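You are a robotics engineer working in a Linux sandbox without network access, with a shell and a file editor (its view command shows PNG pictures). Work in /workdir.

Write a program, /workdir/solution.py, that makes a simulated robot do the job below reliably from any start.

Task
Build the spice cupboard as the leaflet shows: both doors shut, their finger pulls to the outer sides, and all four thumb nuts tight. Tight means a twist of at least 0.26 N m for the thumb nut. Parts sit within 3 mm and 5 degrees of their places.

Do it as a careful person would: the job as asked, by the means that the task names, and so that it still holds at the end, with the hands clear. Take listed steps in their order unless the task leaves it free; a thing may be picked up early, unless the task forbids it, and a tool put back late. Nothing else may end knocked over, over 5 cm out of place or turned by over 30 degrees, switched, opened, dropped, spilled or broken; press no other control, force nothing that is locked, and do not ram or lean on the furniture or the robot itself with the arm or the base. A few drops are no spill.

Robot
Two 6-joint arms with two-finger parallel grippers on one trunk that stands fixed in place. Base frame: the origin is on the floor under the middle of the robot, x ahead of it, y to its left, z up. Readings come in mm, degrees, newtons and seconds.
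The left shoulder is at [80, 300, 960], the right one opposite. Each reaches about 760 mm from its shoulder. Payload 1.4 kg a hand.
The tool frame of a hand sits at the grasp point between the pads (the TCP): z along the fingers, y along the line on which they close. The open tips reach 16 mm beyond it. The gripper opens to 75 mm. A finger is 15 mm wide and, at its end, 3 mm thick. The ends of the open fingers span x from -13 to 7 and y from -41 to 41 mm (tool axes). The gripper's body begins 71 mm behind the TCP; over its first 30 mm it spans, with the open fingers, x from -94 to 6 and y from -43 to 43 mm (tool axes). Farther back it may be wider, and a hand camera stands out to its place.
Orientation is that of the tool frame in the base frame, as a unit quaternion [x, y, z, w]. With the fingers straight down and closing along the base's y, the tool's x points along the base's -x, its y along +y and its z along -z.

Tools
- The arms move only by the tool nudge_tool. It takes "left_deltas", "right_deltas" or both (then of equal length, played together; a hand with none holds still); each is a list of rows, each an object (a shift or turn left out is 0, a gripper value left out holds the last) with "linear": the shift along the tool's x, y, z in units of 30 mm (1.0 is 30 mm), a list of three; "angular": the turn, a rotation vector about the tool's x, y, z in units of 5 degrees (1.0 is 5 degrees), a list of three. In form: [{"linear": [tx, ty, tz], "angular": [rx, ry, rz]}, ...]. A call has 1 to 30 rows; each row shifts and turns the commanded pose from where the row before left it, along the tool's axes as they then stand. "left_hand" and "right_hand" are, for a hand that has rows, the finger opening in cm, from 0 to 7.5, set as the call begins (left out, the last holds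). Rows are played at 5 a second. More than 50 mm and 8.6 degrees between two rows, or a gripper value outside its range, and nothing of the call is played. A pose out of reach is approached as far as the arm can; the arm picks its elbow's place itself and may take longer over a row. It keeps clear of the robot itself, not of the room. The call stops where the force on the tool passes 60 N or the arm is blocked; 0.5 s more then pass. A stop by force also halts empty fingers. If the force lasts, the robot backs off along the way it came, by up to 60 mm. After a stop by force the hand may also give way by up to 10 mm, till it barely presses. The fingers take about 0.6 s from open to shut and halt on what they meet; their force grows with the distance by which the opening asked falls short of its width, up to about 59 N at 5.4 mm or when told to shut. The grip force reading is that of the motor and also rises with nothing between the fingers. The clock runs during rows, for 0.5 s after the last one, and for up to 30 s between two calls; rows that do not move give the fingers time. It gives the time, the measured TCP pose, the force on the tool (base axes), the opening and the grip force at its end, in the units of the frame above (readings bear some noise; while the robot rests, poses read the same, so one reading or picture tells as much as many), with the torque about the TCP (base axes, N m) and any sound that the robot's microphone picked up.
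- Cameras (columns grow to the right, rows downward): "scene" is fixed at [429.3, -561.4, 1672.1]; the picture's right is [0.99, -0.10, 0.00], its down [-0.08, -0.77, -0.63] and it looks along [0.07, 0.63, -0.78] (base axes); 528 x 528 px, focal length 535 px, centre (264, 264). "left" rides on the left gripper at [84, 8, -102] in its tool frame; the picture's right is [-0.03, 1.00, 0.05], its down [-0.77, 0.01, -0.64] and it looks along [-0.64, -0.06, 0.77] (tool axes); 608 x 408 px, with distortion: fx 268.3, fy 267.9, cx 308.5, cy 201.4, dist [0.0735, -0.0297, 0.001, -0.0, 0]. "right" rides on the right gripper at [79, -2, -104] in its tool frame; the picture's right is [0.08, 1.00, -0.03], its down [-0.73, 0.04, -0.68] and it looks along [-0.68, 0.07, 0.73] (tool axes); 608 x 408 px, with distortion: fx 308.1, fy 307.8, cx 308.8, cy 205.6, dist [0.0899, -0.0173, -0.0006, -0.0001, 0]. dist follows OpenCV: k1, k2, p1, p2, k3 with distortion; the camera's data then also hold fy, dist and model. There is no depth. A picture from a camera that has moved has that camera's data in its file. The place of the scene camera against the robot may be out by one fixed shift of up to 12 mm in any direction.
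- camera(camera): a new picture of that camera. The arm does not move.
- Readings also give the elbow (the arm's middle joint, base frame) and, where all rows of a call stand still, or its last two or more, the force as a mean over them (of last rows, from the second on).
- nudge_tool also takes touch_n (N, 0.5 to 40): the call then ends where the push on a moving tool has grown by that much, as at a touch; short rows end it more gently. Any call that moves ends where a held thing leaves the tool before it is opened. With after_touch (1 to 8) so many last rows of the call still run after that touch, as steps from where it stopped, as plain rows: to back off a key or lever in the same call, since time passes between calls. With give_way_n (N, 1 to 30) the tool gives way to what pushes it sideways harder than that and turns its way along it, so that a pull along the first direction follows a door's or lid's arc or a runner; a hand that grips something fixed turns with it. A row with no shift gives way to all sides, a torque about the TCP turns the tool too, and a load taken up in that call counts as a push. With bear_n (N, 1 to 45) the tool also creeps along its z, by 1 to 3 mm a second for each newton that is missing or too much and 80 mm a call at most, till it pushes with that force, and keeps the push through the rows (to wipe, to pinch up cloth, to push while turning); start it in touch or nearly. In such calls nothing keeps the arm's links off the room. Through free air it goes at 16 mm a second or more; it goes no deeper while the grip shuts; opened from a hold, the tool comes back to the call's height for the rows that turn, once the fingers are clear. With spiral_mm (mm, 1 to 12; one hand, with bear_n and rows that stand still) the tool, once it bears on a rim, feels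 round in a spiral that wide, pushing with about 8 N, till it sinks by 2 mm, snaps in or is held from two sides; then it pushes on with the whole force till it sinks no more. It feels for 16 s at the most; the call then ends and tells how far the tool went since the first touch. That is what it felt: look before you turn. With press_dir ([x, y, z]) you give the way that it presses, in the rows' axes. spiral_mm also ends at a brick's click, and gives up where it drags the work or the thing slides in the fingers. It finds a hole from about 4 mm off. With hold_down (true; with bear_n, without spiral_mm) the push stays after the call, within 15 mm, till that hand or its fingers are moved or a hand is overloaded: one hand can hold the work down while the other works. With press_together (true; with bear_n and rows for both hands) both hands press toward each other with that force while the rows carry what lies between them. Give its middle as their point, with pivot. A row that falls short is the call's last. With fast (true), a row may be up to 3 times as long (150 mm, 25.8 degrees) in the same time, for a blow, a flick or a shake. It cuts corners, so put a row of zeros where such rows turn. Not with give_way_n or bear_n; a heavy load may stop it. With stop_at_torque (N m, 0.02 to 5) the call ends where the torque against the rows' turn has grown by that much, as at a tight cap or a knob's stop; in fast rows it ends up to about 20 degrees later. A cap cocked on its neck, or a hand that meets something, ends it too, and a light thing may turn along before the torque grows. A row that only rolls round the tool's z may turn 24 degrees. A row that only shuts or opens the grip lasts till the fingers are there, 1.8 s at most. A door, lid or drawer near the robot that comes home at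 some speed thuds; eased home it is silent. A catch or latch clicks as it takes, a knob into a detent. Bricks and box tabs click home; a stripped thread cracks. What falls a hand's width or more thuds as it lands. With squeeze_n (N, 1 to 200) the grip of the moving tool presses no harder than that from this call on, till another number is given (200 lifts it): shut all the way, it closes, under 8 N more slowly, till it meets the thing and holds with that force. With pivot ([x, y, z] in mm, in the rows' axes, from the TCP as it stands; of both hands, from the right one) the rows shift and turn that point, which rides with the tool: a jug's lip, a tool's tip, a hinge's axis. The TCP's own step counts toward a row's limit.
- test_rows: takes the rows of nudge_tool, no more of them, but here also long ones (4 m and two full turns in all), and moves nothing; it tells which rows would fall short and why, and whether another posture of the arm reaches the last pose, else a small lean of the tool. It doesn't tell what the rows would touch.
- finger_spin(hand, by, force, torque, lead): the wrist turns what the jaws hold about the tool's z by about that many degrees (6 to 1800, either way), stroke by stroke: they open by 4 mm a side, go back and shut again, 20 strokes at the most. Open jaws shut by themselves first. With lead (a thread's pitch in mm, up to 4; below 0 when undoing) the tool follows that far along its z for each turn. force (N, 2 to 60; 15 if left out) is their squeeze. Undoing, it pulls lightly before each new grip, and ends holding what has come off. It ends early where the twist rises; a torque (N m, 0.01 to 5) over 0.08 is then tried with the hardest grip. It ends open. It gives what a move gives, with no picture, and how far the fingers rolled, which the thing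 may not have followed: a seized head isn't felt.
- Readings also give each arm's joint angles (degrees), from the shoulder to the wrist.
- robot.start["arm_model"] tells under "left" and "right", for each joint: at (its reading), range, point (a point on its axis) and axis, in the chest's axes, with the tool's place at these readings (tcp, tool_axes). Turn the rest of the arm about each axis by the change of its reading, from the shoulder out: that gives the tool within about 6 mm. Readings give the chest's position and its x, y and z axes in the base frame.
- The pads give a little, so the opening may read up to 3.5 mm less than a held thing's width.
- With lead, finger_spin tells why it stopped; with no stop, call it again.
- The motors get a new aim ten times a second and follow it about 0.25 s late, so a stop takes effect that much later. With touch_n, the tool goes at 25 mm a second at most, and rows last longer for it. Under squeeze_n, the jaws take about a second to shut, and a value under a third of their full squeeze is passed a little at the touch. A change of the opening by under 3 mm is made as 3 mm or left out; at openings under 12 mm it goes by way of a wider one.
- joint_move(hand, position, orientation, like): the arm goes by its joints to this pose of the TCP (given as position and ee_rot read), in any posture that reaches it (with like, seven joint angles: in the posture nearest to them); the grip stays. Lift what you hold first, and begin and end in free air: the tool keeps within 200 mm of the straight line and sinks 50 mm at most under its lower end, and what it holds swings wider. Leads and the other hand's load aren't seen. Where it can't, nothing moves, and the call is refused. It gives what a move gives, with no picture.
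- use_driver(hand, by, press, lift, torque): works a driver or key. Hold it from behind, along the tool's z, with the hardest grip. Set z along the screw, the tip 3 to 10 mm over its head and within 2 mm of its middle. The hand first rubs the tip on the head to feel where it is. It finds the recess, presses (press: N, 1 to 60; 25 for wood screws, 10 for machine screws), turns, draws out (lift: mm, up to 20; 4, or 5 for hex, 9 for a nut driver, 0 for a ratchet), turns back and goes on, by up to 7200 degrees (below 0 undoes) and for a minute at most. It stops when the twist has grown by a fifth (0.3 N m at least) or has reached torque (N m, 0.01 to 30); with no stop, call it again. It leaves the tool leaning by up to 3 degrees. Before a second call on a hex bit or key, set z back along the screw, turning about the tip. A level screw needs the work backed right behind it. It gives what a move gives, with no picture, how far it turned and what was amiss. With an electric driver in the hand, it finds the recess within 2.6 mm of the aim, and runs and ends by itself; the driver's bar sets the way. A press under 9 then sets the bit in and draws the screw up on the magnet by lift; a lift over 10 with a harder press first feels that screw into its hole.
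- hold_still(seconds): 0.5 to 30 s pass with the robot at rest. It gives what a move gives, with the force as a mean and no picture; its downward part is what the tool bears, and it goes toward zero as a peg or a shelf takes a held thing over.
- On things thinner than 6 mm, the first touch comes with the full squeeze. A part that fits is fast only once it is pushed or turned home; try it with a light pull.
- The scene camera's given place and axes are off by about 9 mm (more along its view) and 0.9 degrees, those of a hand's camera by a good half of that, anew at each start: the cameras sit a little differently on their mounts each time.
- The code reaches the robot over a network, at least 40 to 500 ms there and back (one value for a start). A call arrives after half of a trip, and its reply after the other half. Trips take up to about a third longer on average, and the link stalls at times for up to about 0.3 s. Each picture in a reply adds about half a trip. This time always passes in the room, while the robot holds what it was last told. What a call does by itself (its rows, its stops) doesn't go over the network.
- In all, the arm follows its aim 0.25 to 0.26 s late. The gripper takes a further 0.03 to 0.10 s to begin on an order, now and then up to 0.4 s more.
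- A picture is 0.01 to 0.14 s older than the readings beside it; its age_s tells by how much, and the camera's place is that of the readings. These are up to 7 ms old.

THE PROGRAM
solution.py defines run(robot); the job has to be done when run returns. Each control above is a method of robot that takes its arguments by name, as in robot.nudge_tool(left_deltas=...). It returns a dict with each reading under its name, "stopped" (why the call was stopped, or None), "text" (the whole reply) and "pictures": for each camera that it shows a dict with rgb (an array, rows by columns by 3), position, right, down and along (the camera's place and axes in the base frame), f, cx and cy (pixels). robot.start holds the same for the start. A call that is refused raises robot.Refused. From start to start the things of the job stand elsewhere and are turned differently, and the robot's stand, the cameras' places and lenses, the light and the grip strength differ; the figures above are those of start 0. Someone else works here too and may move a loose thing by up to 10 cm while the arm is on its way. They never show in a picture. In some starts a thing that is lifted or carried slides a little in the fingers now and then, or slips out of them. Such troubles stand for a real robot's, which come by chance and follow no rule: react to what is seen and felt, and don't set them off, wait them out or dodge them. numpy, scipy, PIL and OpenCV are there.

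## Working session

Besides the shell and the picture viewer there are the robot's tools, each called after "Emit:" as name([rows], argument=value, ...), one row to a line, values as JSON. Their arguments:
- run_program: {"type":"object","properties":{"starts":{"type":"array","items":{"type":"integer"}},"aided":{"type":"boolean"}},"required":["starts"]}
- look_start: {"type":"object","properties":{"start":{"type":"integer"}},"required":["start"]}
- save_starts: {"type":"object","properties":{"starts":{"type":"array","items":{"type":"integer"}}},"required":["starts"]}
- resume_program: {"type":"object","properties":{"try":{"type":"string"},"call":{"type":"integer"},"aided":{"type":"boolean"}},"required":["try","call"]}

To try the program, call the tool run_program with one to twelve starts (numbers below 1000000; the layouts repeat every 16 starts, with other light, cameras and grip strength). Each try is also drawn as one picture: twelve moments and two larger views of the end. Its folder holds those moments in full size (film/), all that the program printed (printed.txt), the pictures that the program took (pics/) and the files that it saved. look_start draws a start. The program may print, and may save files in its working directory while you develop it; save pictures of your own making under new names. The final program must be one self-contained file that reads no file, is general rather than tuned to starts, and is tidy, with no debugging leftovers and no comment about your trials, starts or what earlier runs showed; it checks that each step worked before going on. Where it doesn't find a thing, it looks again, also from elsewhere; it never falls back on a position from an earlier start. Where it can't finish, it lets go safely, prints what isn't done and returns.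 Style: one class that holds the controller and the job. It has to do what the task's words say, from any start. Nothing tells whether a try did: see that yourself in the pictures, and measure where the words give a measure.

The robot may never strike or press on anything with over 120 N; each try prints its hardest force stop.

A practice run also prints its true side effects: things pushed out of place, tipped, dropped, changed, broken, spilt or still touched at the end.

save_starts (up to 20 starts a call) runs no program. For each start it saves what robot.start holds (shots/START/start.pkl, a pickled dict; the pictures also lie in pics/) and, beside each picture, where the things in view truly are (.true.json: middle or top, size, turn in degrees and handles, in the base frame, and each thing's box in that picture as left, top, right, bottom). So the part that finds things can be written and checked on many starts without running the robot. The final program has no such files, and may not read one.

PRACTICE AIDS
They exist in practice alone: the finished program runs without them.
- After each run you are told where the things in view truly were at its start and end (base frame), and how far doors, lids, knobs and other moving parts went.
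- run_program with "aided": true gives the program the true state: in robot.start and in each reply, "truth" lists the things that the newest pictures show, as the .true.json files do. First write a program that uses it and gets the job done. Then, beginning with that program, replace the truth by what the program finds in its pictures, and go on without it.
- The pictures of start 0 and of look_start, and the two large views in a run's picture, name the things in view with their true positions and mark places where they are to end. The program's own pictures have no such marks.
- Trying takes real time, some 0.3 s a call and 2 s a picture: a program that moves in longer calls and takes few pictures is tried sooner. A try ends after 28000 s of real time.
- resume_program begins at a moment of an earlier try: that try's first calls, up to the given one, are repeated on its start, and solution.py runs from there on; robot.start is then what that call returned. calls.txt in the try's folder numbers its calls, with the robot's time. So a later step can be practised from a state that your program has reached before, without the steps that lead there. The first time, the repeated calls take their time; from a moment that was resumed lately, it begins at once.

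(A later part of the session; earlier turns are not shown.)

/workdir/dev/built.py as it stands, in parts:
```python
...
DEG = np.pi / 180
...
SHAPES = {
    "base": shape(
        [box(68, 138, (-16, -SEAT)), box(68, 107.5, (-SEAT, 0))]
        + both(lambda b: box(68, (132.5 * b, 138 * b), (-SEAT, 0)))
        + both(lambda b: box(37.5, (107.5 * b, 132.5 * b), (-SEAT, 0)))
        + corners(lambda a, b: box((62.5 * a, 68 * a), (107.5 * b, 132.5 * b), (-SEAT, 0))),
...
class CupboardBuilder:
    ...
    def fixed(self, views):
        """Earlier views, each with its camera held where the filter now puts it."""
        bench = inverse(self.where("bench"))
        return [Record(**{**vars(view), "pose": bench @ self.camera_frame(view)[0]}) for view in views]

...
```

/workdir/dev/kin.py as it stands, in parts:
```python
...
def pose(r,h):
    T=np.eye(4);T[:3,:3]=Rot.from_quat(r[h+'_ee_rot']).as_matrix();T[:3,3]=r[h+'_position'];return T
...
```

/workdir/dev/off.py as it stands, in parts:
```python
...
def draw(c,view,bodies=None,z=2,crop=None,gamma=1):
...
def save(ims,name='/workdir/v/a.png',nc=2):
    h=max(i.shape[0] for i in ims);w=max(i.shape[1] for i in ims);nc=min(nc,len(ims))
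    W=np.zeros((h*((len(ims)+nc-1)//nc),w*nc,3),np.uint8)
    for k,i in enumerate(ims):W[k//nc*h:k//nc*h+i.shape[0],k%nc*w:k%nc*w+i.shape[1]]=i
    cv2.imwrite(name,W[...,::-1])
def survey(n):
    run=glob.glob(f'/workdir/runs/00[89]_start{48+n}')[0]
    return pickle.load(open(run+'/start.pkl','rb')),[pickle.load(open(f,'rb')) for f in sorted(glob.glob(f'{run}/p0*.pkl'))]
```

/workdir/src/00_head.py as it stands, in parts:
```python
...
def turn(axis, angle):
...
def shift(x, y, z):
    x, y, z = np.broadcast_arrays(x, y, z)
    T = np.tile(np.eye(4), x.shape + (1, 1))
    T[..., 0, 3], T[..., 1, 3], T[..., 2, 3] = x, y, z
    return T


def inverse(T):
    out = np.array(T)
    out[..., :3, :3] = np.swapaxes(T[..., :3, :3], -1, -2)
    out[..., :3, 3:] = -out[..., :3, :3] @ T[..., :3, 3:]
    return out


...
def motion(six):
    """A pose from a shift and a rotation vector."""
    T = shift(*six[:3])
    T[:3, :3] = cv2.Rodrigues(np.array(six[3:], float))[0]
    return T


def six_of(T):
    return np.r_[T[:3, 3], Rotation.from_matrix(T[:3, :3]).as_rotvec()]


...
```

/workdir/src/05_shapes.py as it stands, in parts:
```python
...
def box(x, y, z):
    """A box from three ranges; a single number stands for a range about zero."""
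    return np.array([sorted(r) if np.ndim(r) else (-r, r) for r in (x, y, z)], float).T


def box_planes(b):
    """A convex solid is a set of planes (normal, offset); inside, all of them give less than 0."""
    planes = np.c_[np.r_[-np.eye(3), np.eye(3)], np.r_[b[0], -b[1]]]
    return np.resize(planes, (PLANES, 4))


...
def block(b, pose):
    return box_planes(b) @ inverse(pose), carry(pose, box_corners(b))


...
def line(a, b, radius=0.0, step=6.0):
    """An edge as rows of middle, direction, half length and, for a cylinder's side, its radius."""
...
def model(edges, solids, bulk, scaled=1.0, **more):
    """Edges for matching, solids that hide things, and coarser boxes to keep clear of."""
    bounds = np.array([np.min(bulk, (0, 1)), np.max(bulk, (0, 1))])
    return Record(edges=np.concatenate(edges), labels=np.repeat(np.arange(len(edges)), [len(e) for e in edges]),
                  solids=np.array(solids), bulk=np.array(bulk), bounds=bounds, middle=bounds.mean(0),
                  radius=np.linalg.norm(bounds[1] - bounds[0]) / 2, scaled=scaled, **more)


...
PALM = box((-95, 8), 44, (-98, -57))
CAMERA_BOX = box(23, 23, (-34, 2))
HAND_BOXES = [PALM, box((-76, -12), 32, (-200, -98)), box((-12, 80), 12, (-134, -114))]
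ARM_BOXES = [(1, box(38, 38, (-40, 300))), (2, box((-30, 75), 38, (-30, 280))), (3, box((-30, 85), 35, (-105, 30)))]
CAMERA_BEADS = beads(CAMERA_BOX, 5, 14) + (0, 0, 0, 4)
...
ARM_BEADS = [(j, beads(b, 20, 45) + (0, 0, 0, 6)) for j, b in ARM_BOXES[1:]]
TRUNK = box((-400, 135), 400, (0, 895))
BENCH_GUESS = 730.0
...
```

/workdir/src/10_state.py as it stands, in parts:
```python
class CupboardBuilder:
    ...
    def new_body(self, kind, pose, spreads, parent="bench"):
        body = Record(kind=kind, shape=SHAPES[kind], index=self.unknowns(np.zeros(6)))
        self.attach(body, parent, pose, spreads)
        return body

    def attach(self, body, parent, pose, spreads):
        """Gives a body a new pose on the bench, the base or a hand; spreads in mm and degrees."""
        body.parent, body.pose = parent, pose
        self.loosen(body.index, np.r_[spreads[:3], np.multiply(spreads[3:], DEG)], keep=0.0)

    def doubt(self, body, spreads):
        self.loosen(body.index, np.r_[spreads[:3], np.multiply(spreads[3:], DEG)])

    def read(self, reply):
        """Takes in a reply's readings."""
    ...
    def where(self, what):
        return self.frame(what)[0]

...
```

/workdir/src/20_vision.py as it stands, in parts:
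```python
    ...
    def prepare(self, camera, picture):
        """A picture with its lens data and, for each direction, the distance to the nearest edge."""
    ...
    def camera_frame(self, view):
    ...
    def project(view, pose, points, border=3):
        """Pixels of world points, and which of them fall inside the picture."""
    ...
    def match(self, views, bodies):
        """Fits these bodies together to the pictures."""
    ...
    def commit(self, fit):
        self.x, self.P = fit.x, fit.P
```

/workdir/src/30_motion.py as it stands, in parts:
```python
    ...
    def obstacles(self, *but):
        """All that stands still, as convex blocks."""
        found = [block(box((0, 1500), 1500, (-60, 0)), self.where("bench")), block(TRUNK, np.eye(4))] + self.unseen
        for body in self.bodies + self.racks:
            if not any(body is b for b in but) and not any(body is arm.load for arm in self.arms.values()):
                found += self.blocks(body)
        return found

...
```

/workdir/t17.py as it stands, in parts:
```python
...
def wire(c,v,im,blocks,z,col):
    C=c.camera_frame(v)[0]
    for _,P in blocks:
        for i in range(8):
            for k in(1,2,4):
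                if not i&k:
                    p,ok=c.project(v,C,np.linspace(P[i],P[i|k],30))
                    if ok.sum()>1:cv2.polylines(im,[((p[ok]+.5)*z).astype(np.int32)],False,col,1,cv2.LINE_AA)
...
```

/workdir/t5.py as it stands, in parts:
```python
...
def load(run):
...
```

```bash
cd /workdir && cat t12.py; echo ------; cat t13.py; echo -----; cat t15.py; echo -----; cat t17.py; echo ----; cat solution.py; cat dev/mont.py; ls runs | tail -20; ls runs/009_start63; df -h /workdir | tail -1
```

```text
import sys;sys.path.insert(0,'dev')
from off import *
def distinct(G,n,d):
    out=[]
    for s,T in G:
        if all(np.linalg.norm((T-U)[:3,3])+np.linalg.norm((T-U)[:3,1])*100>d for _,U in out):out.append((s,T))
        if len(out)==n:break
    return out
for n in map(int,sys.argv[1:]):
    st,D=survey(n);c=CupboardBuilder(Record(start=st));t0=time.time()
    base=c.new_body('base',np.eye(4),[0]*6);Q=[]
    for i in [1,4,2,6,5,7,11,8,13,12,14,9]:
        d=D[i];c.read(d['r']);v=c.prepare(d['cam'],d['pic']);c.views.append(v)
        f=c.match([v],c.arms[d['cam']].fingers);qf=f.quality
        if qf>.5:c.commit(f)
        if i==1:
            G=sorted(sum([c.guesses('base',[v],shift(0,0,26+dz),np.array([[380,-150],[750,400]]),np.arange(-36,37,4)*DEG,6)[:30] for dz in(-50,-25,0,25,50)],[]),key=lambda g:-g[0])
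            eye=(inverse(c.where('bench'))@c.camera_frame(v)[0])[:3,3]
            for s,T in G:T[:3,3]=eye+(T[:3,3]-eye)*(26-eye[2])/(T[2,3]-eye[2])
            c.bodies.append(base);F=[]
            for s,T in distinct(G,5,30):
                c.attach(base,'bench',T,[25,25,.3,.1,.1,4]);F.append((c.match([v],[base]),T,s))
            print([(round(float(s),2),round(float(f.quality),2)) for f,T,s in F])
            f,base.pose,_=max(F,key=lambda f:f[0].quality)
        else:f=c.match([v],[base])
        if f.quality>.5 and f.extent>300:c.commit(f)
        Q.append('%.1f/%.2f/%d'%(qf,f.quality,f.extent/100))
    print(n,'%.1fs'%(time.time()-t0),' '.join(Q))
    print('   ',c.where(base)[:3,3].round(),'%.1f %.3f'%(heading(c.where(base))/DEG,c.scale),c.x[c.level][3:5]/DEG,*[(c.x[a.offset]/DEG).round(1) for a in c.arms.values()],*[(c.x[a.stand][:3]).round(0) for a in c.arms.values()])
    c.robot=None;pickle.dump(c,open(f'v/cal{n}.pkl','wb'))
------
import sys;sys.path.insert(0,'dev')
from off import *
for n in map(int,sys.argv[1:]):
    st,D=survey(n);c=pickle.load(open(f'v/cal{n}.pkl','rb'));t0=time.time()
    truth={(KIND.get(t['name'],t['name']),tuple(t['centre'])):t for d in D for t in d['truth']}
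    V=c.fixed(c.views);line_=[];c.erase(V,c.bodies);N=[]
    CupboardBuilder.note=lambda s,k,sc,f,g:N.append('%d/%d'%(sc*100,f.quality*100))
    for kind,z,sp in [('plank rack',0,[2,2,.7,.2,.2,1.5]),('long rack',0,[2,2,.7,.2,.2,1.5]),('post rack',0,[2,2,.7,.2,.2,1.5]),('shelf',0,[2,2,.7,.3,.3,1.5]),('top',20,[5,5,5,3,3,2]),('rail',0,[2,3,.7,.3,.3,1.5]),('track',0,[2,6,.7,.3,.3,1.5])]+[('nut',22,[1.5,1.5,.7,.3,.3,0])]*4:
        name=('full ' if kind in SLOTS else '')+kind;N.clear()
        if c.bodies[-1].kind!='nut':G=c.guesses(name,V,shift(0,0,z*c.scale),np.array([[150,-550],[850,720]]) if kind!='nut' else c.racks[-1].pose[:2,3]+[[-130,-140],[90,140]],np.arange(0,360/SYMMETRY.get(kind,1),2.5 if kind!='nut' else 99)*DEG,6 if kind=='top' else 3)
        b=c.new_body(name,np.eye(4),sp);c.bodies.append(b)
        q,T=c.locate(b,V,G,sp,4)
        if T is None:c.bodies.pop();line_.append(kind+' NONE');continue
        c.attach(b,'bench',T,[1,1,.5,.2,.2,.5]);new=[b]
        if kind in SLOTS:
            c.racks.append(c.bodies.pop());b.kind=kind;b.shape=SHAPES[kind]
            new=[c.new_body(k,T@shift(x*c.scale,y*c.scale,RACK_FLOOR)@turn(2,yaw),{'door':[.7,2,.4,.2,3,1],'post':[.7,.7,.4,.5,.5,2]}.get(k,[.7,2,.4,.2,.7,.7])) for k,x,y,yaw in SLOTS[kind]];c.bodies+=new
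            for p in new:
                f=c.match(V,[p])
                if f.extent:c.commit(f)
        c.erase(V,new+[b])
        err=[min([np.linalg.norm((carry(c.where(p),[p.shape.middle*c.scale])[0]-k[1])[:2]) for k in truth if k[0]==p.kind]+[99]) for p in new]
        line_.append(kind[:3]+':'+','.join(N[:2 if kind=='nut' else 4])+('' if max(err)<20 or kind=='nut' else ' X%d'%max(err)))
    print(n,'%.0fs'%(time.time()-t0),' '.join(line_))
    pickle.dump(c,open(f'v/det{n}.pkl','wb'))
-----
import sys;sys.path.insert(0,'dev')
from off import *
ims=[]
for a in sys.argv[1:]:
    n,i,*crop=map(int,a.split(':'));c=pickle.load(open(f'v/det{n}.pkl','rb'))
    ims.append(draw(c,c.views[i],c.bodies+c.racks,z=640/crop[2] if crop else 1.3,crop=crop))
save(ims,nc=3 if len(ims)!=4 else 2)
-----
import sys;sys.path.insert(0,'dev')
from off import *
def wire(c,v,im,blocks,z,col):
    C=c.camera_frame(v)[0]
    for _,P in blocks:
        for i in range(8):
            for k in(1,2,4):
                if not i&k:
                    p,ok=c.project(v,C,np.linspace(P[i],P[i|k],30))
                    if ok.sum()>1:cv2.polylines(im,[((p[ok]+.5)*z).astype(np.int32)],False,col,1,cv2.LINE_AA)
if __name__=='__main__':
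  ims=[]
  for n in(0,5,12):
    st,D=survey(n);c=CupboardBuilder(Record(start=st));v=c.prepare('scene',st['pictures']['scene']);im=draw(c,v,[],1.2,gamma=.6)
    wire(c,v,im,[block(box((-400,135),400,(893,895)),np.eye(4))]+c.arm_blocks('left',c.joints('left'),75),1.2,(255,0,0));ims.append(im)
  save(ims,nc=3)
----
import sys;sys.path.insert(0,'/workdir/dev')
from kin import *
import os
def run(robot):
    sys.stdout=open('log.txt','w',buffering=1)
    a=Arm(robot);pickle.dump(robot.start,open('start.pkl','wb'))
    park={h:tool(215,400*SIDE[h],1030,30*SIDE[h],15) for h in SIDE}
    for h in SIDE:a.go(h,park[h])
    a.pic('scene')
    for h,s in SIDE.items():
        for x,y,z,yaw,tilt,roll,g in [(330,250,1010,0,10,0,75),(250,420,1010,30,0,0,6),(260,330,1010,5,-8,-50,6),(370,120,1015,-25,12,0,6),(470,430,1020,15,10,-65,6),(470,200,1020,-12,10,70,6),(500,380,1030,10,25,0,40)]:
            a.go(h,tool(x,y*s,z,yaw*s,tilt,roll*s),grip=g);a.pic(h,'survey')
        a.go(h,park[h])
    if os.getcwd().endswith(('start48','start49')):
        h='left';T=tool(520,150,1020,-15,30);a.go(h,T);q0=ik(h,T);L=[]
        for d in np.r_[np.arange(0,1.5,.1),np.arange(1.5,-1.5,-.1),np.arange(-1.5,0.05,.1)]:
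            a.play(h,[fk(h,q0+np.radians(d)*np.array([1,1,-1,1,1,1]))]);L.append((d,np.degrees(ik(h,pose(a.r,h))-q0)*[1,1,-1,1,1,1],a.r[h+'_ft_force']))
        pickle.dump(L,open('stair.pkl','wb'))
import sys,pickle,numpy as np
from PIL import Image,ImageDraw
d=sys.argv[1];ids=[int(x) for x in sys.argv[2].split(',')];sc=float(sys.argv[3]) if len(sys.argv)>3 else 1.5
nc=2 if len(ids)<=4 else 3
if len(ids)==1:nc=1
W=Image.new('RGB',(608*nc,408*((len(ids)+nc-1)//nc)))
for i,k in enumerate(ids):
    p=pickle.load(open(f'{d}/p{k:03d}.pkl','rb'));im=Image.fromarray(p['pic']['rgb'])
    im=im.rotate(180) if p['cam']!='scene' else im.resize((408,408))
    ImageDraw.Draw(im).text((3,3),f"{k} {p['cam']} {p['tag']}",fill=(255,255,0))
    W.paste(im,((i%nc)*608,(i//nc)*408))
W.resize((int(W.width*sc),int(W.height*sc)),Image.LANCZOS).save(sys.argv[4] if len(sys.argv)>4 else '/workdir/v/a.png')
006_start4
007_start22
007_start38
007_start6
008_start48
008_start49
008_start50
008_start51
008_start52
008_start53
008_start54
008_start55
009_start56
009_start57
009_start58
009_start59
009_start60
009_start61
009_start62
009_start63
calls.txt
film
film.png
log.txt
p001.pkl
p002.pkl
p003.pkl
p004.pkl
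p005.pkl
p006.pkl
p007.pkl
p008.pkl
p009.pkl
p010.pkl
p011.pkl
p012.pkl
p013.pkl
p014.pkl
p015.pkl
pics
printed.txt
solution.py
start.pkl
/dev/vda        252G  4.6G   77G   6% /
```

View /workdir/start0/pics/000_scene.png

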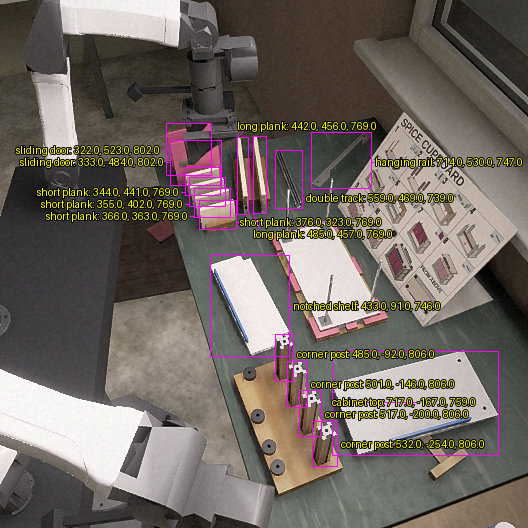

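```bash
cd /workdir && ls v | head -80; python3 -c "
import json
t=json.load(open('shots/0/pics/'+[f for f in __import__('os').listdir('shots/0/pics') if f.endswith('scene.true.json')][0]))
for x in (t if isinstance(t,list) else t.get('things',t)): print({k:v for k,v in x.items() if k!='box'})
"; cat dev/kin.py | head -80
```

```text
007_start22.pkl
007_start22_cams.pkl
007_start38.pkl
007_start6.pkl
007_start6_cams.pkl
N_007_start22.pkl
N_007_start6.pkl
a.png
b.png
c.png
cal0.pkl
cal1.pkl
cal10.pkl
cal11.pkl
cal12.pkl
cal13.pkl
cal14.pkl
cal15.pkl
cal2.pkl
cal3.pkl
cal4.pkl
cal5.pkl
cal6.pkl
cal7.pkl
cal8.pkl
cal9.pkl
d.png
det0.pkl
det1.pkl
det10.pkl
det11.pkl
det12.pkl
det13.pkl
det14.pkl
det15.pkl
det2.pkl
det3.pkl
det4.pkl
det5.pkl
det6.pkl
det7.pkl
det8.pkl
det9.pkl
m0.png
m1.png
m2.png
m3.png
o1
o2
{'name': 'double track', 'centre': [559.0, 469.0, 739.0], 'size': [218.0, 16.0, 12.0], 'yaw': -82.0, 'tilt': 0, 'foot_top_z': [733.0, 745.0]}
{'name': 'short plank', 'centre': [344.0, 441.0, 769.0], 'size': [83.0, 10.0, 60.0], 'yaw': -165.0, 'tilt': 0, 'foot_top_z': [739.0, 799.0]}
{'name': 'short plank', 'centre': [355.0, 402.0, 769.0], 'size': [83.0, 10.0, 60.0], 'yaw': -165.0, 'tilt': 0, 'foot_top_z': [739.0, 799.0]}
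{'name': 'short plank', 'centre': [366.0, 363.0, 769.0], 'size': [83.0, 10.0, 60.0], 'yaw': -165.0, 'tilt': 0, 'foot_top_z': [739.0, 799.0]}
{'name': 'notched shelf', 'centre': [433.0, 91.0, 746.0], 'size': [243.0, 90.0, 25.0], 'yaw': -72.0, 'tilt': 0, 'foot_top_z': [733.0, 758.0]}
{'name': 'short plank', 'centre': [376.0, 323.0, 769.0], 'size': [83.0, 10.0, 60.0], 'yaw': -165.0, 'tilt': 0, 'foot_top_z': [739.0, 799.0]}
{'name': 'long plank', 'centre': [442.0, 456.0, 769.0], 'size': [218.0, 10.0, 60.0], 'yaw': 91.0, 'tilt': 0, 'foot_top_z': [739.0, 799.0]}
{'name': 'long plank', 'centre': [485.0, 457.0, 769.0], 'size': [218.0, 10.0, 60.0], 'yaw': 91.0, 'tilt': 0, 'foot_top_z': [739.0, 799.0]}
{'name': 'cabinet top', 'centre': [717.0, -167.0, 759.0], 'size': [268.0, 132.0, 32.0], 'yaw': 10.0, 'tilt': 3, 'foot_top_z': [738.0, 781.0]}
{'name': 'sliding door', 'centre': [322.0, 523.0, 802.0], 'size': [114.0, 4.0, 126.0], 'yaw': 15.0, 'tilt': 3, 'foot_top_z': [739.0, 865.0]}
{'name': 'sliding door', 'centre': [333.0, 484.0, 802.0], 'size': [114.0, 4.0, 126.0], 'yaw': 15.0, 'tilt': 3, 'foot_top_z': [739.0, 865.0]}
{'name': 'corner post', 'centre': [485.0, -92.0, 806.0], 'size': [23.0, 23.0, 134.0], 'yaw': 106.0, 'tilt': 0, 'foot_top_z': [739.0, 872.0]}
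{'name': 'hanging rail', 'centre': [714.0, 530.0, 747.0], 'size': [260.0, 26.0, 27.0], 'yaw': -132.0, 'tilt': 0, 'foot_top_z': [733.0, 760.0]}
{'name': 'corner post', 'centre': [501.0, -146.0, 806.0], 'size': [23.0, 23.0, 134.0], 'yaw': 107.0, 'tilt': 0, 'foot_top_z': [739.0, 872.0]}
{'name': 'corner post', 'centre': [517.0, -200.0, 806.0], 'size': [23.0, 23.0, 134.0], 'yaw': 106.0, 'tilt': 0, 'foot_top_z': [739.0, 872.0]}
{'name': 'corner post', 'centre': [532.0, -254.0, 806.0], 'size': [23.0, 23.0, 134.0], 'yaw': 106.0, 'tilt': 0, 'foot_top_z': [739.0, 872.0]}
import numpy as np, pickle, time
from scipy.spatial.transform import Rotation as Rot
np.set_printoptions(precision=2,suppress=True,linewidth=200)
SIDE={'left':1.0,'right':-1.0}
UPPER,FORE,BEND,WRIST,HAND,CRANK=264.0,252.24,np.radians(13.76),74.0,166.3,44.0
LO=np.radians([-148,-88,16,-88,-88,-118]);HI=np.radians([148,118,175,88,88,118])
def turn(axis,a):
    a=np.asarray(a,float);T=np.zeros(a.shape+(4,4));T[...]=np.eye(4)
    i,j=(axis+1)%3,(axis+2)%3
    T[...,i,i]=T[...,j,j]=np.cos(a);T[...,j,i]=np.sin(a);T[...,i,j]=-np.sin(a);return T
def shift(x,y,z):
    T=np.eye(4);T[:3,3]=x,y,z;return T
def inv(T): return np.linalg.inv(T)
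def fk(h,q):
    q=np.asarray(q)
    T=shift(60,300*SIDE[h],960)@turn(2,q[...,0])@shift(20,0,0)@turn(1,q[...,1])@shift(0,0,UPPER)@turn(1,q[...,2]-BEND)@shift(0,0,FORE)
    T=T@turn(1,q[...,3]+BEND-np.pi)@shift(0,0,-WRIST)@turn(0,q[...,4])@turn(2,q[...,5])@shift(-CRANK,0,-HAND)
    return T@np.diag([-1.,1,-1,1])
def ik(h,T):
    z,x=T[...,:3,2],T[...,:3,0]
    W=T[...,:3,3]-HAND*z-CRANK*x-[60,300*SIDE[h],960]
    f=np.arctan2(W[...,1],W[...,0]);c,s=np.cos(f),np.sin(f)
    b=np.arcsin(np.clip(-s*z[...,0]+c*z[...,1],-1,1))
    p=np.arctan2(c*z[...,0]+s*z[...,1],-z[...,2])
    r=np.hypot(W[...,0],W[...,1])-20-WRIST*np.sin(p);u=W[...,2]+WRIST*np.cos(p)
    k=(r*r+u*u-UPPER**2-FORE**2)/(2*UPPER*FORE)
    e=np.arccos(np.clip(k,-1,1))
    a2=np.arctan2(r,u)-np.arctan2(FORE*np.sin(e),UPPER+FORE*np.cos(e))
    M=np.swapaxes(turn(2,f)@turn(1,-p)@turn(0,b),-1,-2)[...,:3,:3]@(-x)[...,None]
    return np.stack([f,a2,e+BEND,np.pi-p-a2-e-BEND,b,np.arctan2(M[...,1,0],M[...,0,0])],-1)
def okq(q): return np.all((q>LO)&(q<HI),-1)
def joints(r,h):
    j=np.array(r[h+'_joint angles']);s=SIDE[h]
    return np.radians([-s*j[0],j[1],j[3],j[4],s*(j[5]-90),s*j[6]])
def pose(r,h):
    T=np.eye(4);T[:3,:3]=Rot.from_quat(r[h+'_ee_rot']).as_matrix();T[:3,3]=r[h+'_position'];return T
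def diff(A,B):
    return np.r_[B[:3,3]-A[:3,3],np.degrees(Rot.from_matrix(B[:3,:3]@A[:3,:3].T).as_rotvec())]
def tool(x,y,z,yaw=0,tilt=0,roll=0):
    return shift(x,y,z)@turn(2,np.radians(yaw))@turn(1,-np.radians(tilt))@turn(2,np.radians(roll))@np.diag([-1.,1,-1,1])
class Arm:
    def __init__(s,robot):
        s.robot=robot;s.r=robot.start;s.cmd={h:pose(s.r,h) for h in SIDE};s.log=[];s.n=0
    def rows(s,h,Ts):
        out=[];A=s.cmd[h]
        for T in Ts:
            D=inv(A)@T;A=T
            out.append({'linear':(D[:3,3]/30).tolist(),'angular':(np.degrees(Rot.from_matrix(D[:3,:3]).as_rotvec())/5).tolist()})
        return out
    def play(s,h,Ts,grip=None,**k):
        for i in range(0,len(Ts),30):
            a={h+'_deltas':s.rows(h,Ts[i:i+30])}
            if grip is not None:a[h+'_hand']=grip/10
            s.r=s.robot.nudge_tool(**a,**k);s.cmd[h]=Ts[i:i+30][-1]
            s.say()
        return s.r
    def say(s):
        ex=[l for l in s.r['text'].split('\n') if not l.startswith(('left_','right_','time_s','chest','left joints','right joints'))]
        if ex or s.r['stopped']:print('  !',s.r['stopped'],ex)
    def go(s,h,T,still=1,**k):
        q0,q1=ik(h,s.cmd[h]),ik(h,T)
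        if not okq(q1): print('unreachable',np.degrees(q1)); return
        n=1
        while True:
            Ts=fk(h,np.linspace(q0,q1,n+1))
            d=np.array([diff(a,b) for a,b in zip(Ts,Ts[1:])])
            if np.linalg.norm(d[:,:3],axis=1).max()<40 and np.linalg.norm(d[:,3:],axis=1).max()<8:break
            n+=1
        return s.play(h,list(Ts[1:])+[Ts[-1]]*still,**k)
    def line(s,h,d,n,still=0,**k):
        T=s.cmd[h];Ts=[shift(*(np.array(d)*(i+1)/n))@T for i in range(n)]
        return s.play(h,Ts+[Ts[-1]]*still,**k)
    def pic(s,c,tag=''):
        a=s.robot.camera(camera=c)
        s.n+=1
        pickle.dump(dict(cam=c,tag=tag,pic=a['pictures'][c],truth=a.get('truth'),r={k:v for k,v in s.r.items() if k!='pictures'},cmd=dict(s.cmd)),open(f'p{s.n:03d}.pkl','wb'))
        return a['pictures'][c]
    def show(s,h,tag=''):
        print(tag,'t',s.r['time_s'],'d',diff(s.cmd[h],pose(s.r,h)),'dq',np.degrees(joints(s.r,h)-ik(h,s.cmd[h])),'F',s.r[h+'_ft_force'],s.r[h+'_ft_torque'],s.r[h+'_opening'])
```

```bash
cd /workdir && python3 dev/mont.py runs/008_start48 2,3,5,7,8,12,9,13,15 1.05 v/a.png
```

```text
(no output)
```

View /workdir/v/a.png

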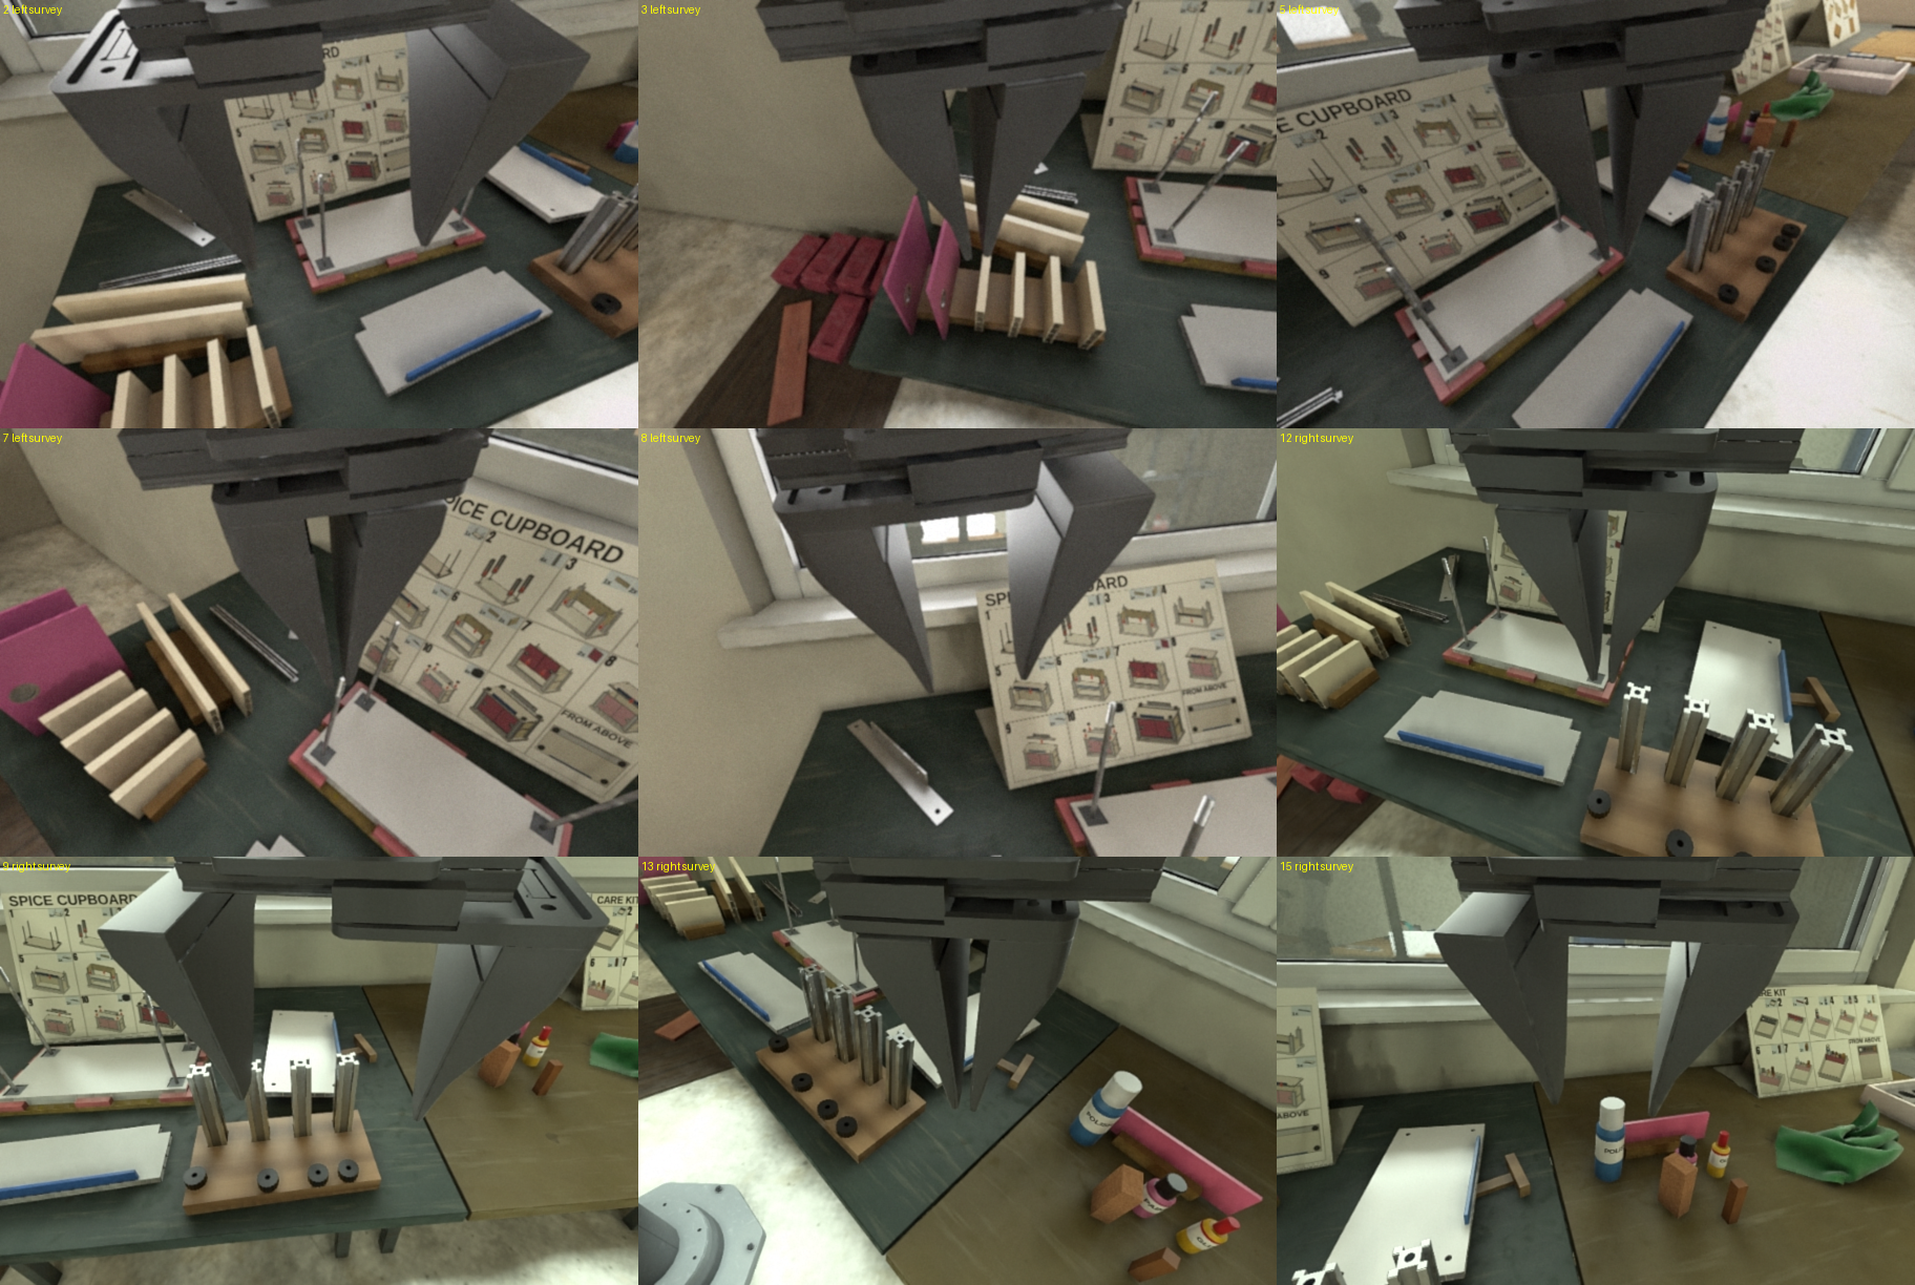

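```bash
cd /workdir && python3 - <<'E'
import re
p='src/05_shapes.py';s=open(p).read()
s=s.replace("(2, box((-30, 75), 38, (-30, 280)))","(2, box((-75, 30), 38, (-30, 280)))")
s=s.replace("CAMERA_BOX = box(23, 23, (-34, 2))","CAMERA_BOX = box(21, 21, (-32, 2))")
s=s.replace("TRUNK = box((-400, 135), 400, (0, 895))","TRUNK = [box((-200, 170), 435, (840, 897)), box((-200, 100), 150, (0, 860)), box(55, 55, (860, 1400))]")
open(p,'w').write(s)
p='src/30_motion.py';s=open(p).read()
s=s.replace("""self.where("bench")), block(TRUNK, np.eye(4))] + self.unseen""","""self.where("bench"))] + self.unseen
        found += [block(b, np.eye(4)) for b in TRUNK]""")
open(p,'w').write(s)
E
(python3 t12.py 0 1 2 3 4 5 6 7 > v/o1 & python3 t12.py 8 9 10 11 12 13 14 15 > v/o2; wait); grep -h '^  ' v/o1 v/o2 | cut -c1-40
cat > t18.py <<'E'
import sys;sys.path.insert(0,'dev')
from off import *
from scipy.optimize import least_squares
c=pickle.load(open('v/cal0.pkl','rb'))
order=[1,4,2,6,5,7,11,8,13,12,14,9];mont=[2,3,5,7,8,12,9,13,15]
def tri(obs):
    R=[]
    for k,x,y in obs:
        i=mont.index(k);v=c.views[order.index(k-1)]
        R.append((v,c.camera_frame(v)[0],np.array([607-(x/1.05-i%3*608),407-(y/1.05-i//3*408)])))
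    r=least_squares(lambda p:np.concatenate([c.project(v,C,p[None])[0][0]-u for v,C,u in R]),[700,150,800])
    return (inverse(c.where(c.bodies[0]))@np.r_[r.x,1])[:3],r.fun
print(tri([(8,1005,789),(7,352,680),(5,1353,326),(2,256,221),(3,1089,166)]))
print(tri([(8,1216,560),(5,1438,68),(9,175,889),(15,1317,988)]))
print(tri([(8,1251,737),(15,1328,1163),(12,1659,631)]))
E
python3 t18.py
```

```text
    [605. 130. 752.] 12.6 0.974 [-0.28  
    [514.  -0. 749.] -3.3 1.051 [-0.18  
    [542.  95. 757.] 5.7 0.980 [-0.15  0
    [534.  52. 740.] 1.2 0.946 [0.01 0.3
    [576. -31. 743.] 0.1 0.954 [-0.14  0
    [481. 210. 761.] 14.8 1.012 [0.06 0.
    [576.  22. 745.] 3.6 1.041 [0.19 0.3
    [572. -19. 751.] -6.2 0.998 [-0.15  
    [526.  -8. 744.] -11.3 0.947 [-0.06 
    [490.  49. 754.] 8.0 0.943 [-0.09  0
    [535. -36. 755.] -5.2 1.056 [0.02 0.
    [527. 165. 743.] 7.3 1.071 [0.02 0.6
    [491. 165. 747.] 11.4 0.978 [-0.23  
    [501.  58. 749.] 11.0 0.960 [0.09 0.
    [500. 248. 756.] 13.7 0.981 [-0.14  
    [484.  76. 745.] 7.0 1.059 [-0.03  0
(array([131.34, 192.67, -46.61]), array([-1.68, -0.95,  3.48, 18.14, -6.6 ,  0.1 , -1.94, -2.92,  0.51, -4.36]))
(array([ 286.04, -143.84,  216.84]), array([ 22.37,   3.09, -31.4 ,   5.05, -26.15,   2.25,  22.05,   3.09]))
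(array([ 140.28, -180.33,  -20.33]), array([-0.46,  1.73, -1.  , -1.42,  2.14,  0.23]))
```

```bash
cd /workdir && cat >> t18.py <<'E'
print(tri([(8,1216,560),(9,175,889),(15,1317,988)]))
print(tri([(8,1005,789),(5,1353,326),(2,256,221),(3,1089,166)]))
from t17 import wire
ims=[]
for n in range(16):
    st,D=survey(n);c=pickle.load(open(f'v/cal{n}.pkl','rb'));c.read(D[0]['r']);v=c.prepare('scene',D[0]['pic'])
    f=c.match([v],c.bodies[:1]);c.commit(f);print(n,round(f.quality,2),end='; ')
    im=draw(c,v,c.bodies[:1],1,gamma=.8)
    wire(c,v,im,[block(box(1,187,(0,300)),c.where(c.bodies[0])@shift(135,0,-26)@turn(1,20*DEG))],1,(255,0,0));ims.append(im[40:500,100:])
save(ims,nc=4)
E
python3 t18.py | tail -3
```

```text
(array([ 268.15, -157.4 ,  215.32]), array([  4.83,   1.26, -31.61,  -0.38,  17.09,  -0.03]))
(array([123.56, 196.46, -32.35]), array([-0.62,  0.77,  0.44,  0.34,  0.55, -0.56,  0.02, -1.29]))
0 0.85; 1 0.85; 2 0.8; 3 0.92; 4 0.95; 5 0.86; 6 0.73; 7 0.89; 8 0.7; 9 0.79; 10 0.88; 11 0.87; 12 0.66; 13 0.88; 14 0.84; 15 0.88; 
```

View /workdir/v/a.png

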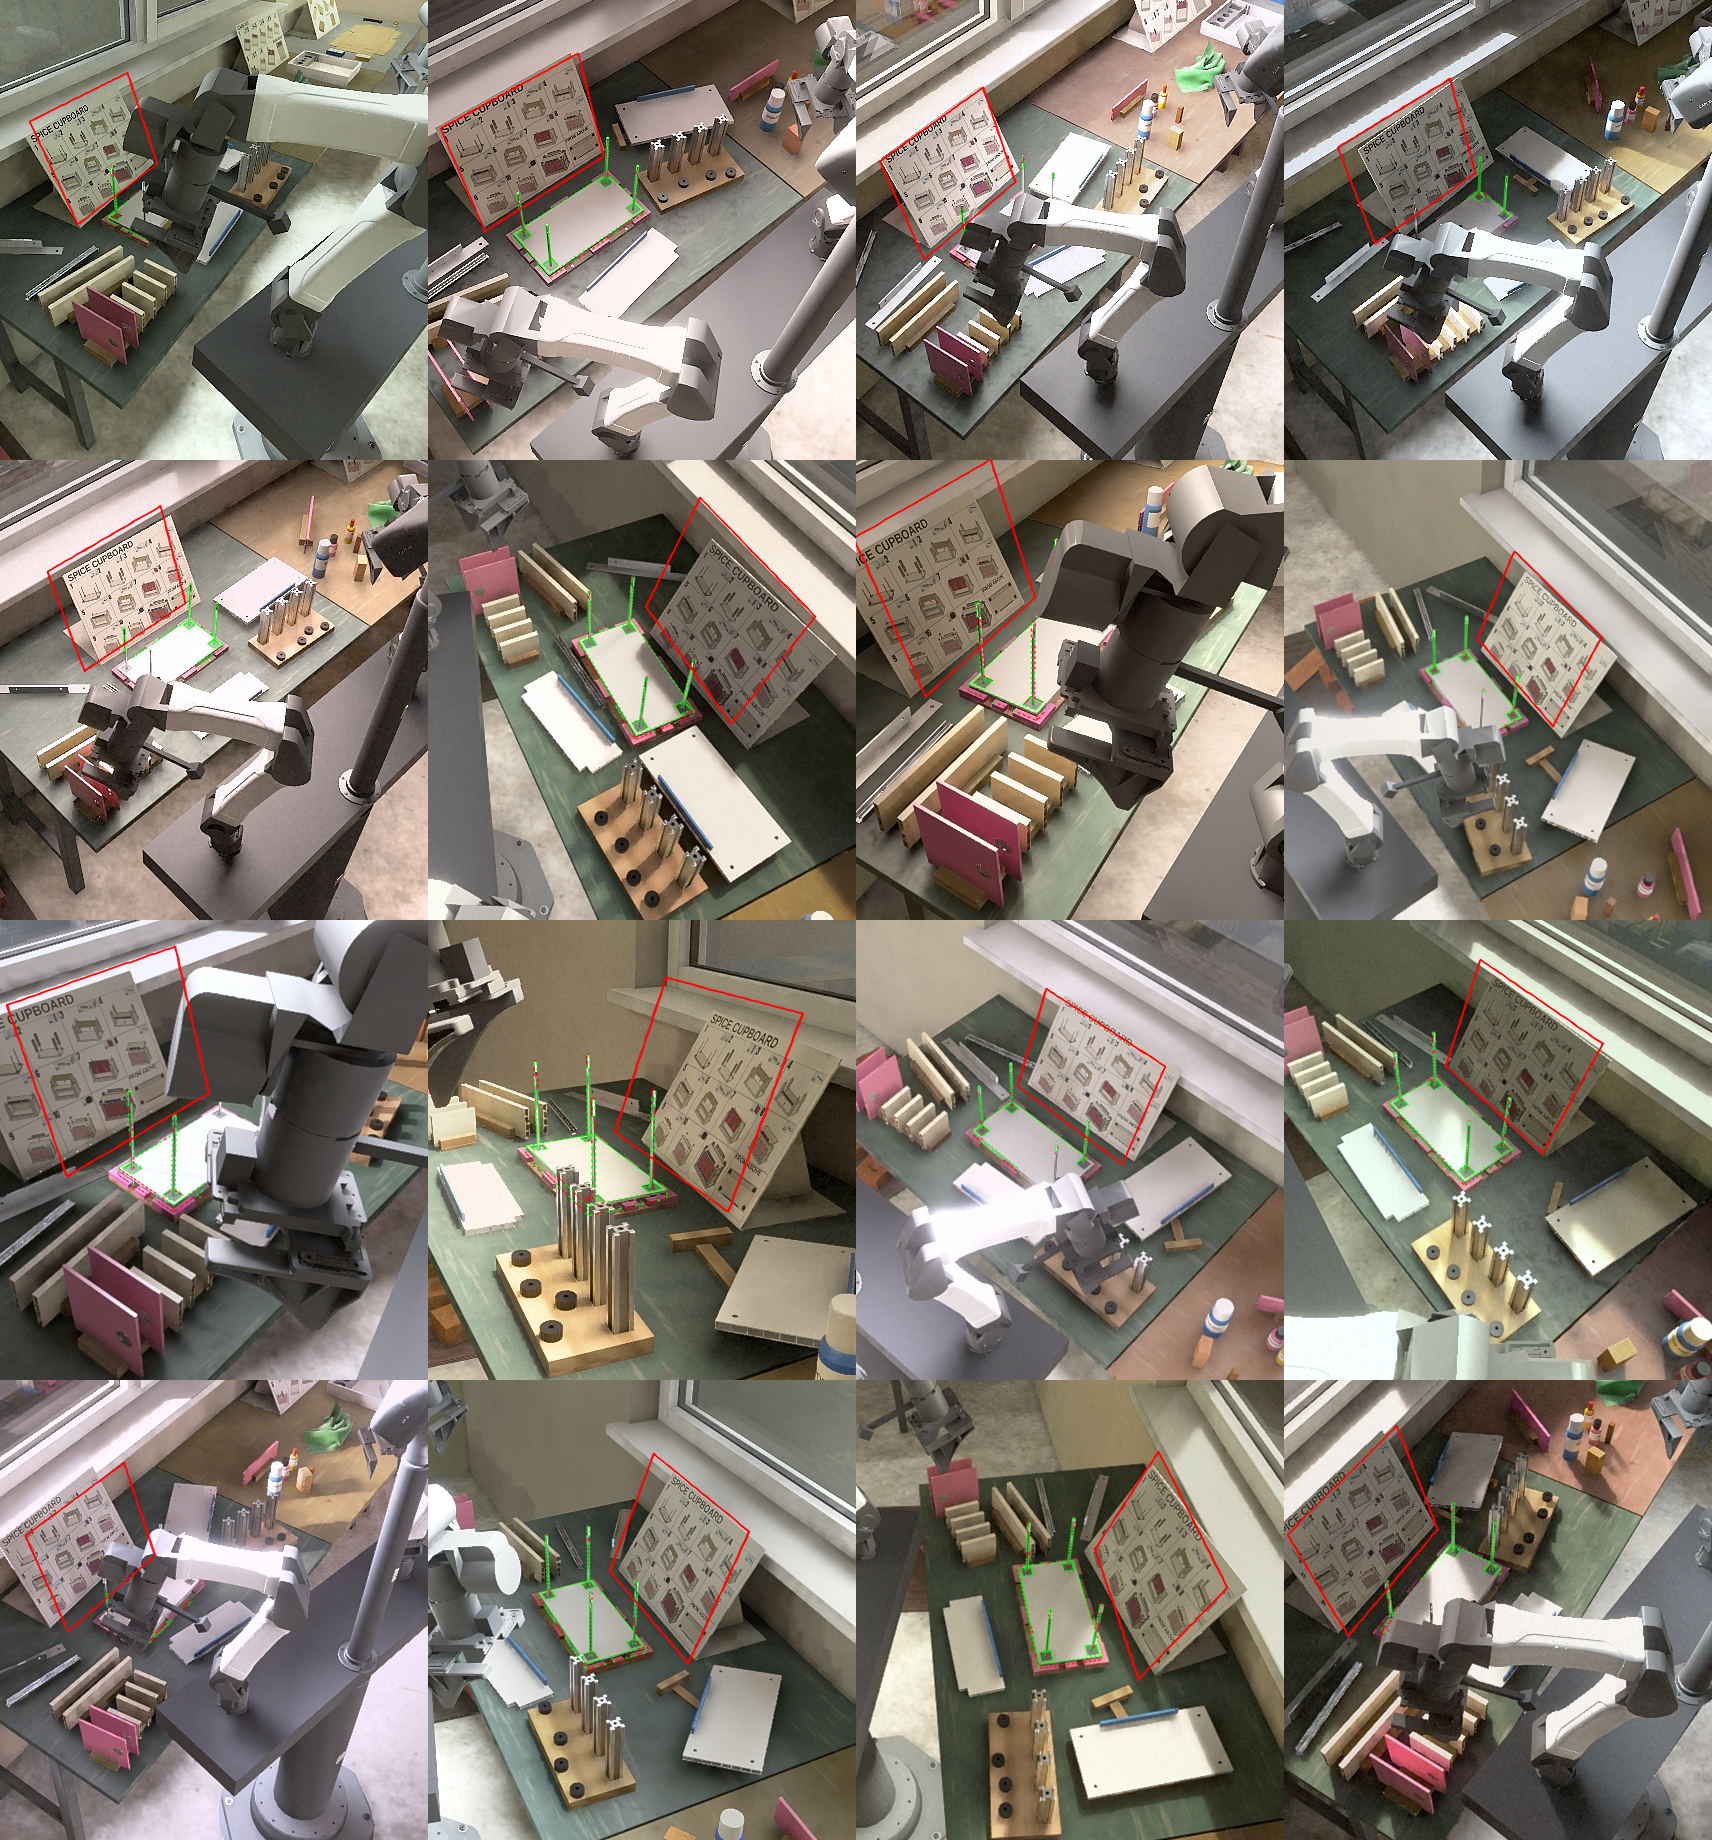

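```bash
cd /workdir && cat > t19.py <<'E'
import sys;sys.path.insert(0,'dev')
from off import *
ims=[]
for n in map(int,sys.argv[1:]):
    st,D=survey(n);c=pickle.load(open(f'v/cal{n}.pkl','rb'));c.read(D[0]['r']);v=c.prepare('scene',D[0]['pic'])
    f=c.match([v],c.bodies[:1]);c.commit(f);V=c.fixed(c.views+[v]);best=[]
    B=inverse(c.where('bench'))@c.where(c.bodies[0])
    def mk(*e):return model([line(*a) for a in e],[box_planes(box(.1,1,1))],[box(1,187,(0,300))],scaled=0.0)
    W,H=187,300
    SHAPES['l']=mk(((0,W,0),(0,W,H)),((0,-W,0),(0,-W,H)),((0,W,H),(0,-W,H)),((0,W,0),(0,-W,0)))
    b=c.new_body('l',np.eye(4),[0]*6)
    for x in(125,165):
      for y in(-70,0,70):
        c.attach(b,'bench',B@shift(x,y,-26)@turn(1,25*DEG),[15,25,8,.3,1.5,1.5]);f=c.match(V,[b]);best.append((f.quality,b.pose@motion(f.x[b.index])))
    q,T=max(best,key=lambda b:b[0]);c.attach(b,'bench',T,[5,5,5,.3,1.5,1])
    P=[]
    for k,e in enumerate([((0,W,20),(0,W,H-20)),((0,-W,20),(0,-W,H-20)),((0,W-20,H),(0,20-W,H)),((0,W-20,0),(0,20-W,0))]):
        SHAPES[k]=mk(e);P.append(c.new_body(k,np.eye(4),[0,8*(k<2),8*(k>1),0,0,0],b))
    for _ in range(2):
      for p in P:c.doubt(p,[0,8,8,0,0,0]);f=c.match(V,[p]);c.commit(f)
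    f=c.match(V,P);T=inverse(c.where(c.bodies[0]))@c.where(b)
    print(n,'%.2f %.2f'%(q,f.quality),'s%.2f'%c.scale,(T@[0,0,c.x[P[3].index[2]],1])[:3],six_of(T)[3:]/DEG,'W %.0f H %.0f'%(2*W+c.x[P[0].index[1]]-c.x[P[1].index[1]],H+c.x[P[2].index[2]]-c.x[P[3].index[2]]))
E
(python3 t19.py 0 1 2 3 4 5 6 7 > v/o1 & python3 t19.py 8 9 10 11 12 13 14 15 > v/o2; wait); cat v/o1 v/o2
```

```text
0 0.59 0.87 s0.97 [127.48   7.28 -24.36] [-0.96 29.85  4.39] W 380 H 275
1 0.68 0.80 s1.05 [147.57  -6.95 -25.41] [-0.17 30.    0.46] W 384 H 278
2 0.50 0.82 s0.98 [138.68 -26.76 -21.63] [-0.51 30.48  1.23] W 380 H 275
3 0.44 0.82 s0.95 [112.3  -64.34 -22.69] [-1.19 29.42  4.38] W 377 H 273
4 0.52 0.73 s0.95 [121.58 -51.48 -29.78] [-0.88 29.37 -4.79] W 356 H 239
5 0.66 0.83 s1.01 [116.06 -76.15 -25.79] [-0.56 30.08  5.23] W 361 H 264
6 0.50 0.80 s1.04 [148.06  23.05 -23.8 ] [ 0.31 30.26 -2.41] W 363 H 323
7 0.55 0.86 s1.00 [125.43 -45.79 -27.26] [-0.67 29.93  1.33] W 371 H 272
8 0.65 0.76 s0.95 [168.64  63.73 -22.15] [ 0.38 29.68 -0.77] W 373 H 270
9 0.35 0.44 s0.94 [153.05 -74.88 -36.01] [ 0.78 26.58 -1.63] W 361 H 296
10 0.67 0.82 s1.06 [163.54 -15.74 -27.92] [-0.45 30.04 -0.42] W 374 H 246
11 0.61 0.68 s1.07 [133.84 -11.42 -25.67] [ 0.46 29.2  -1.35] W 374 H 271
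12 0.61 0.82 s0.98 [169.24  31.95 -24.05] [-0.02 30.1   1.58] W 379 H 245
13 0.44 0.74 s0.96 [152.33  -2.51 -22.14] [ 0.24 29.9  -0.65] W 367 H 321
14 0.38 0.36 s0.98 [156.37   8.9  -35.33] [ 1.27 22.68  6.56] W 364 H 276
15 0.59 0.73 s1.06 [152.37   0.08 -23.32] [ 0.32 30.89 -1.36] W 386 H 325
```

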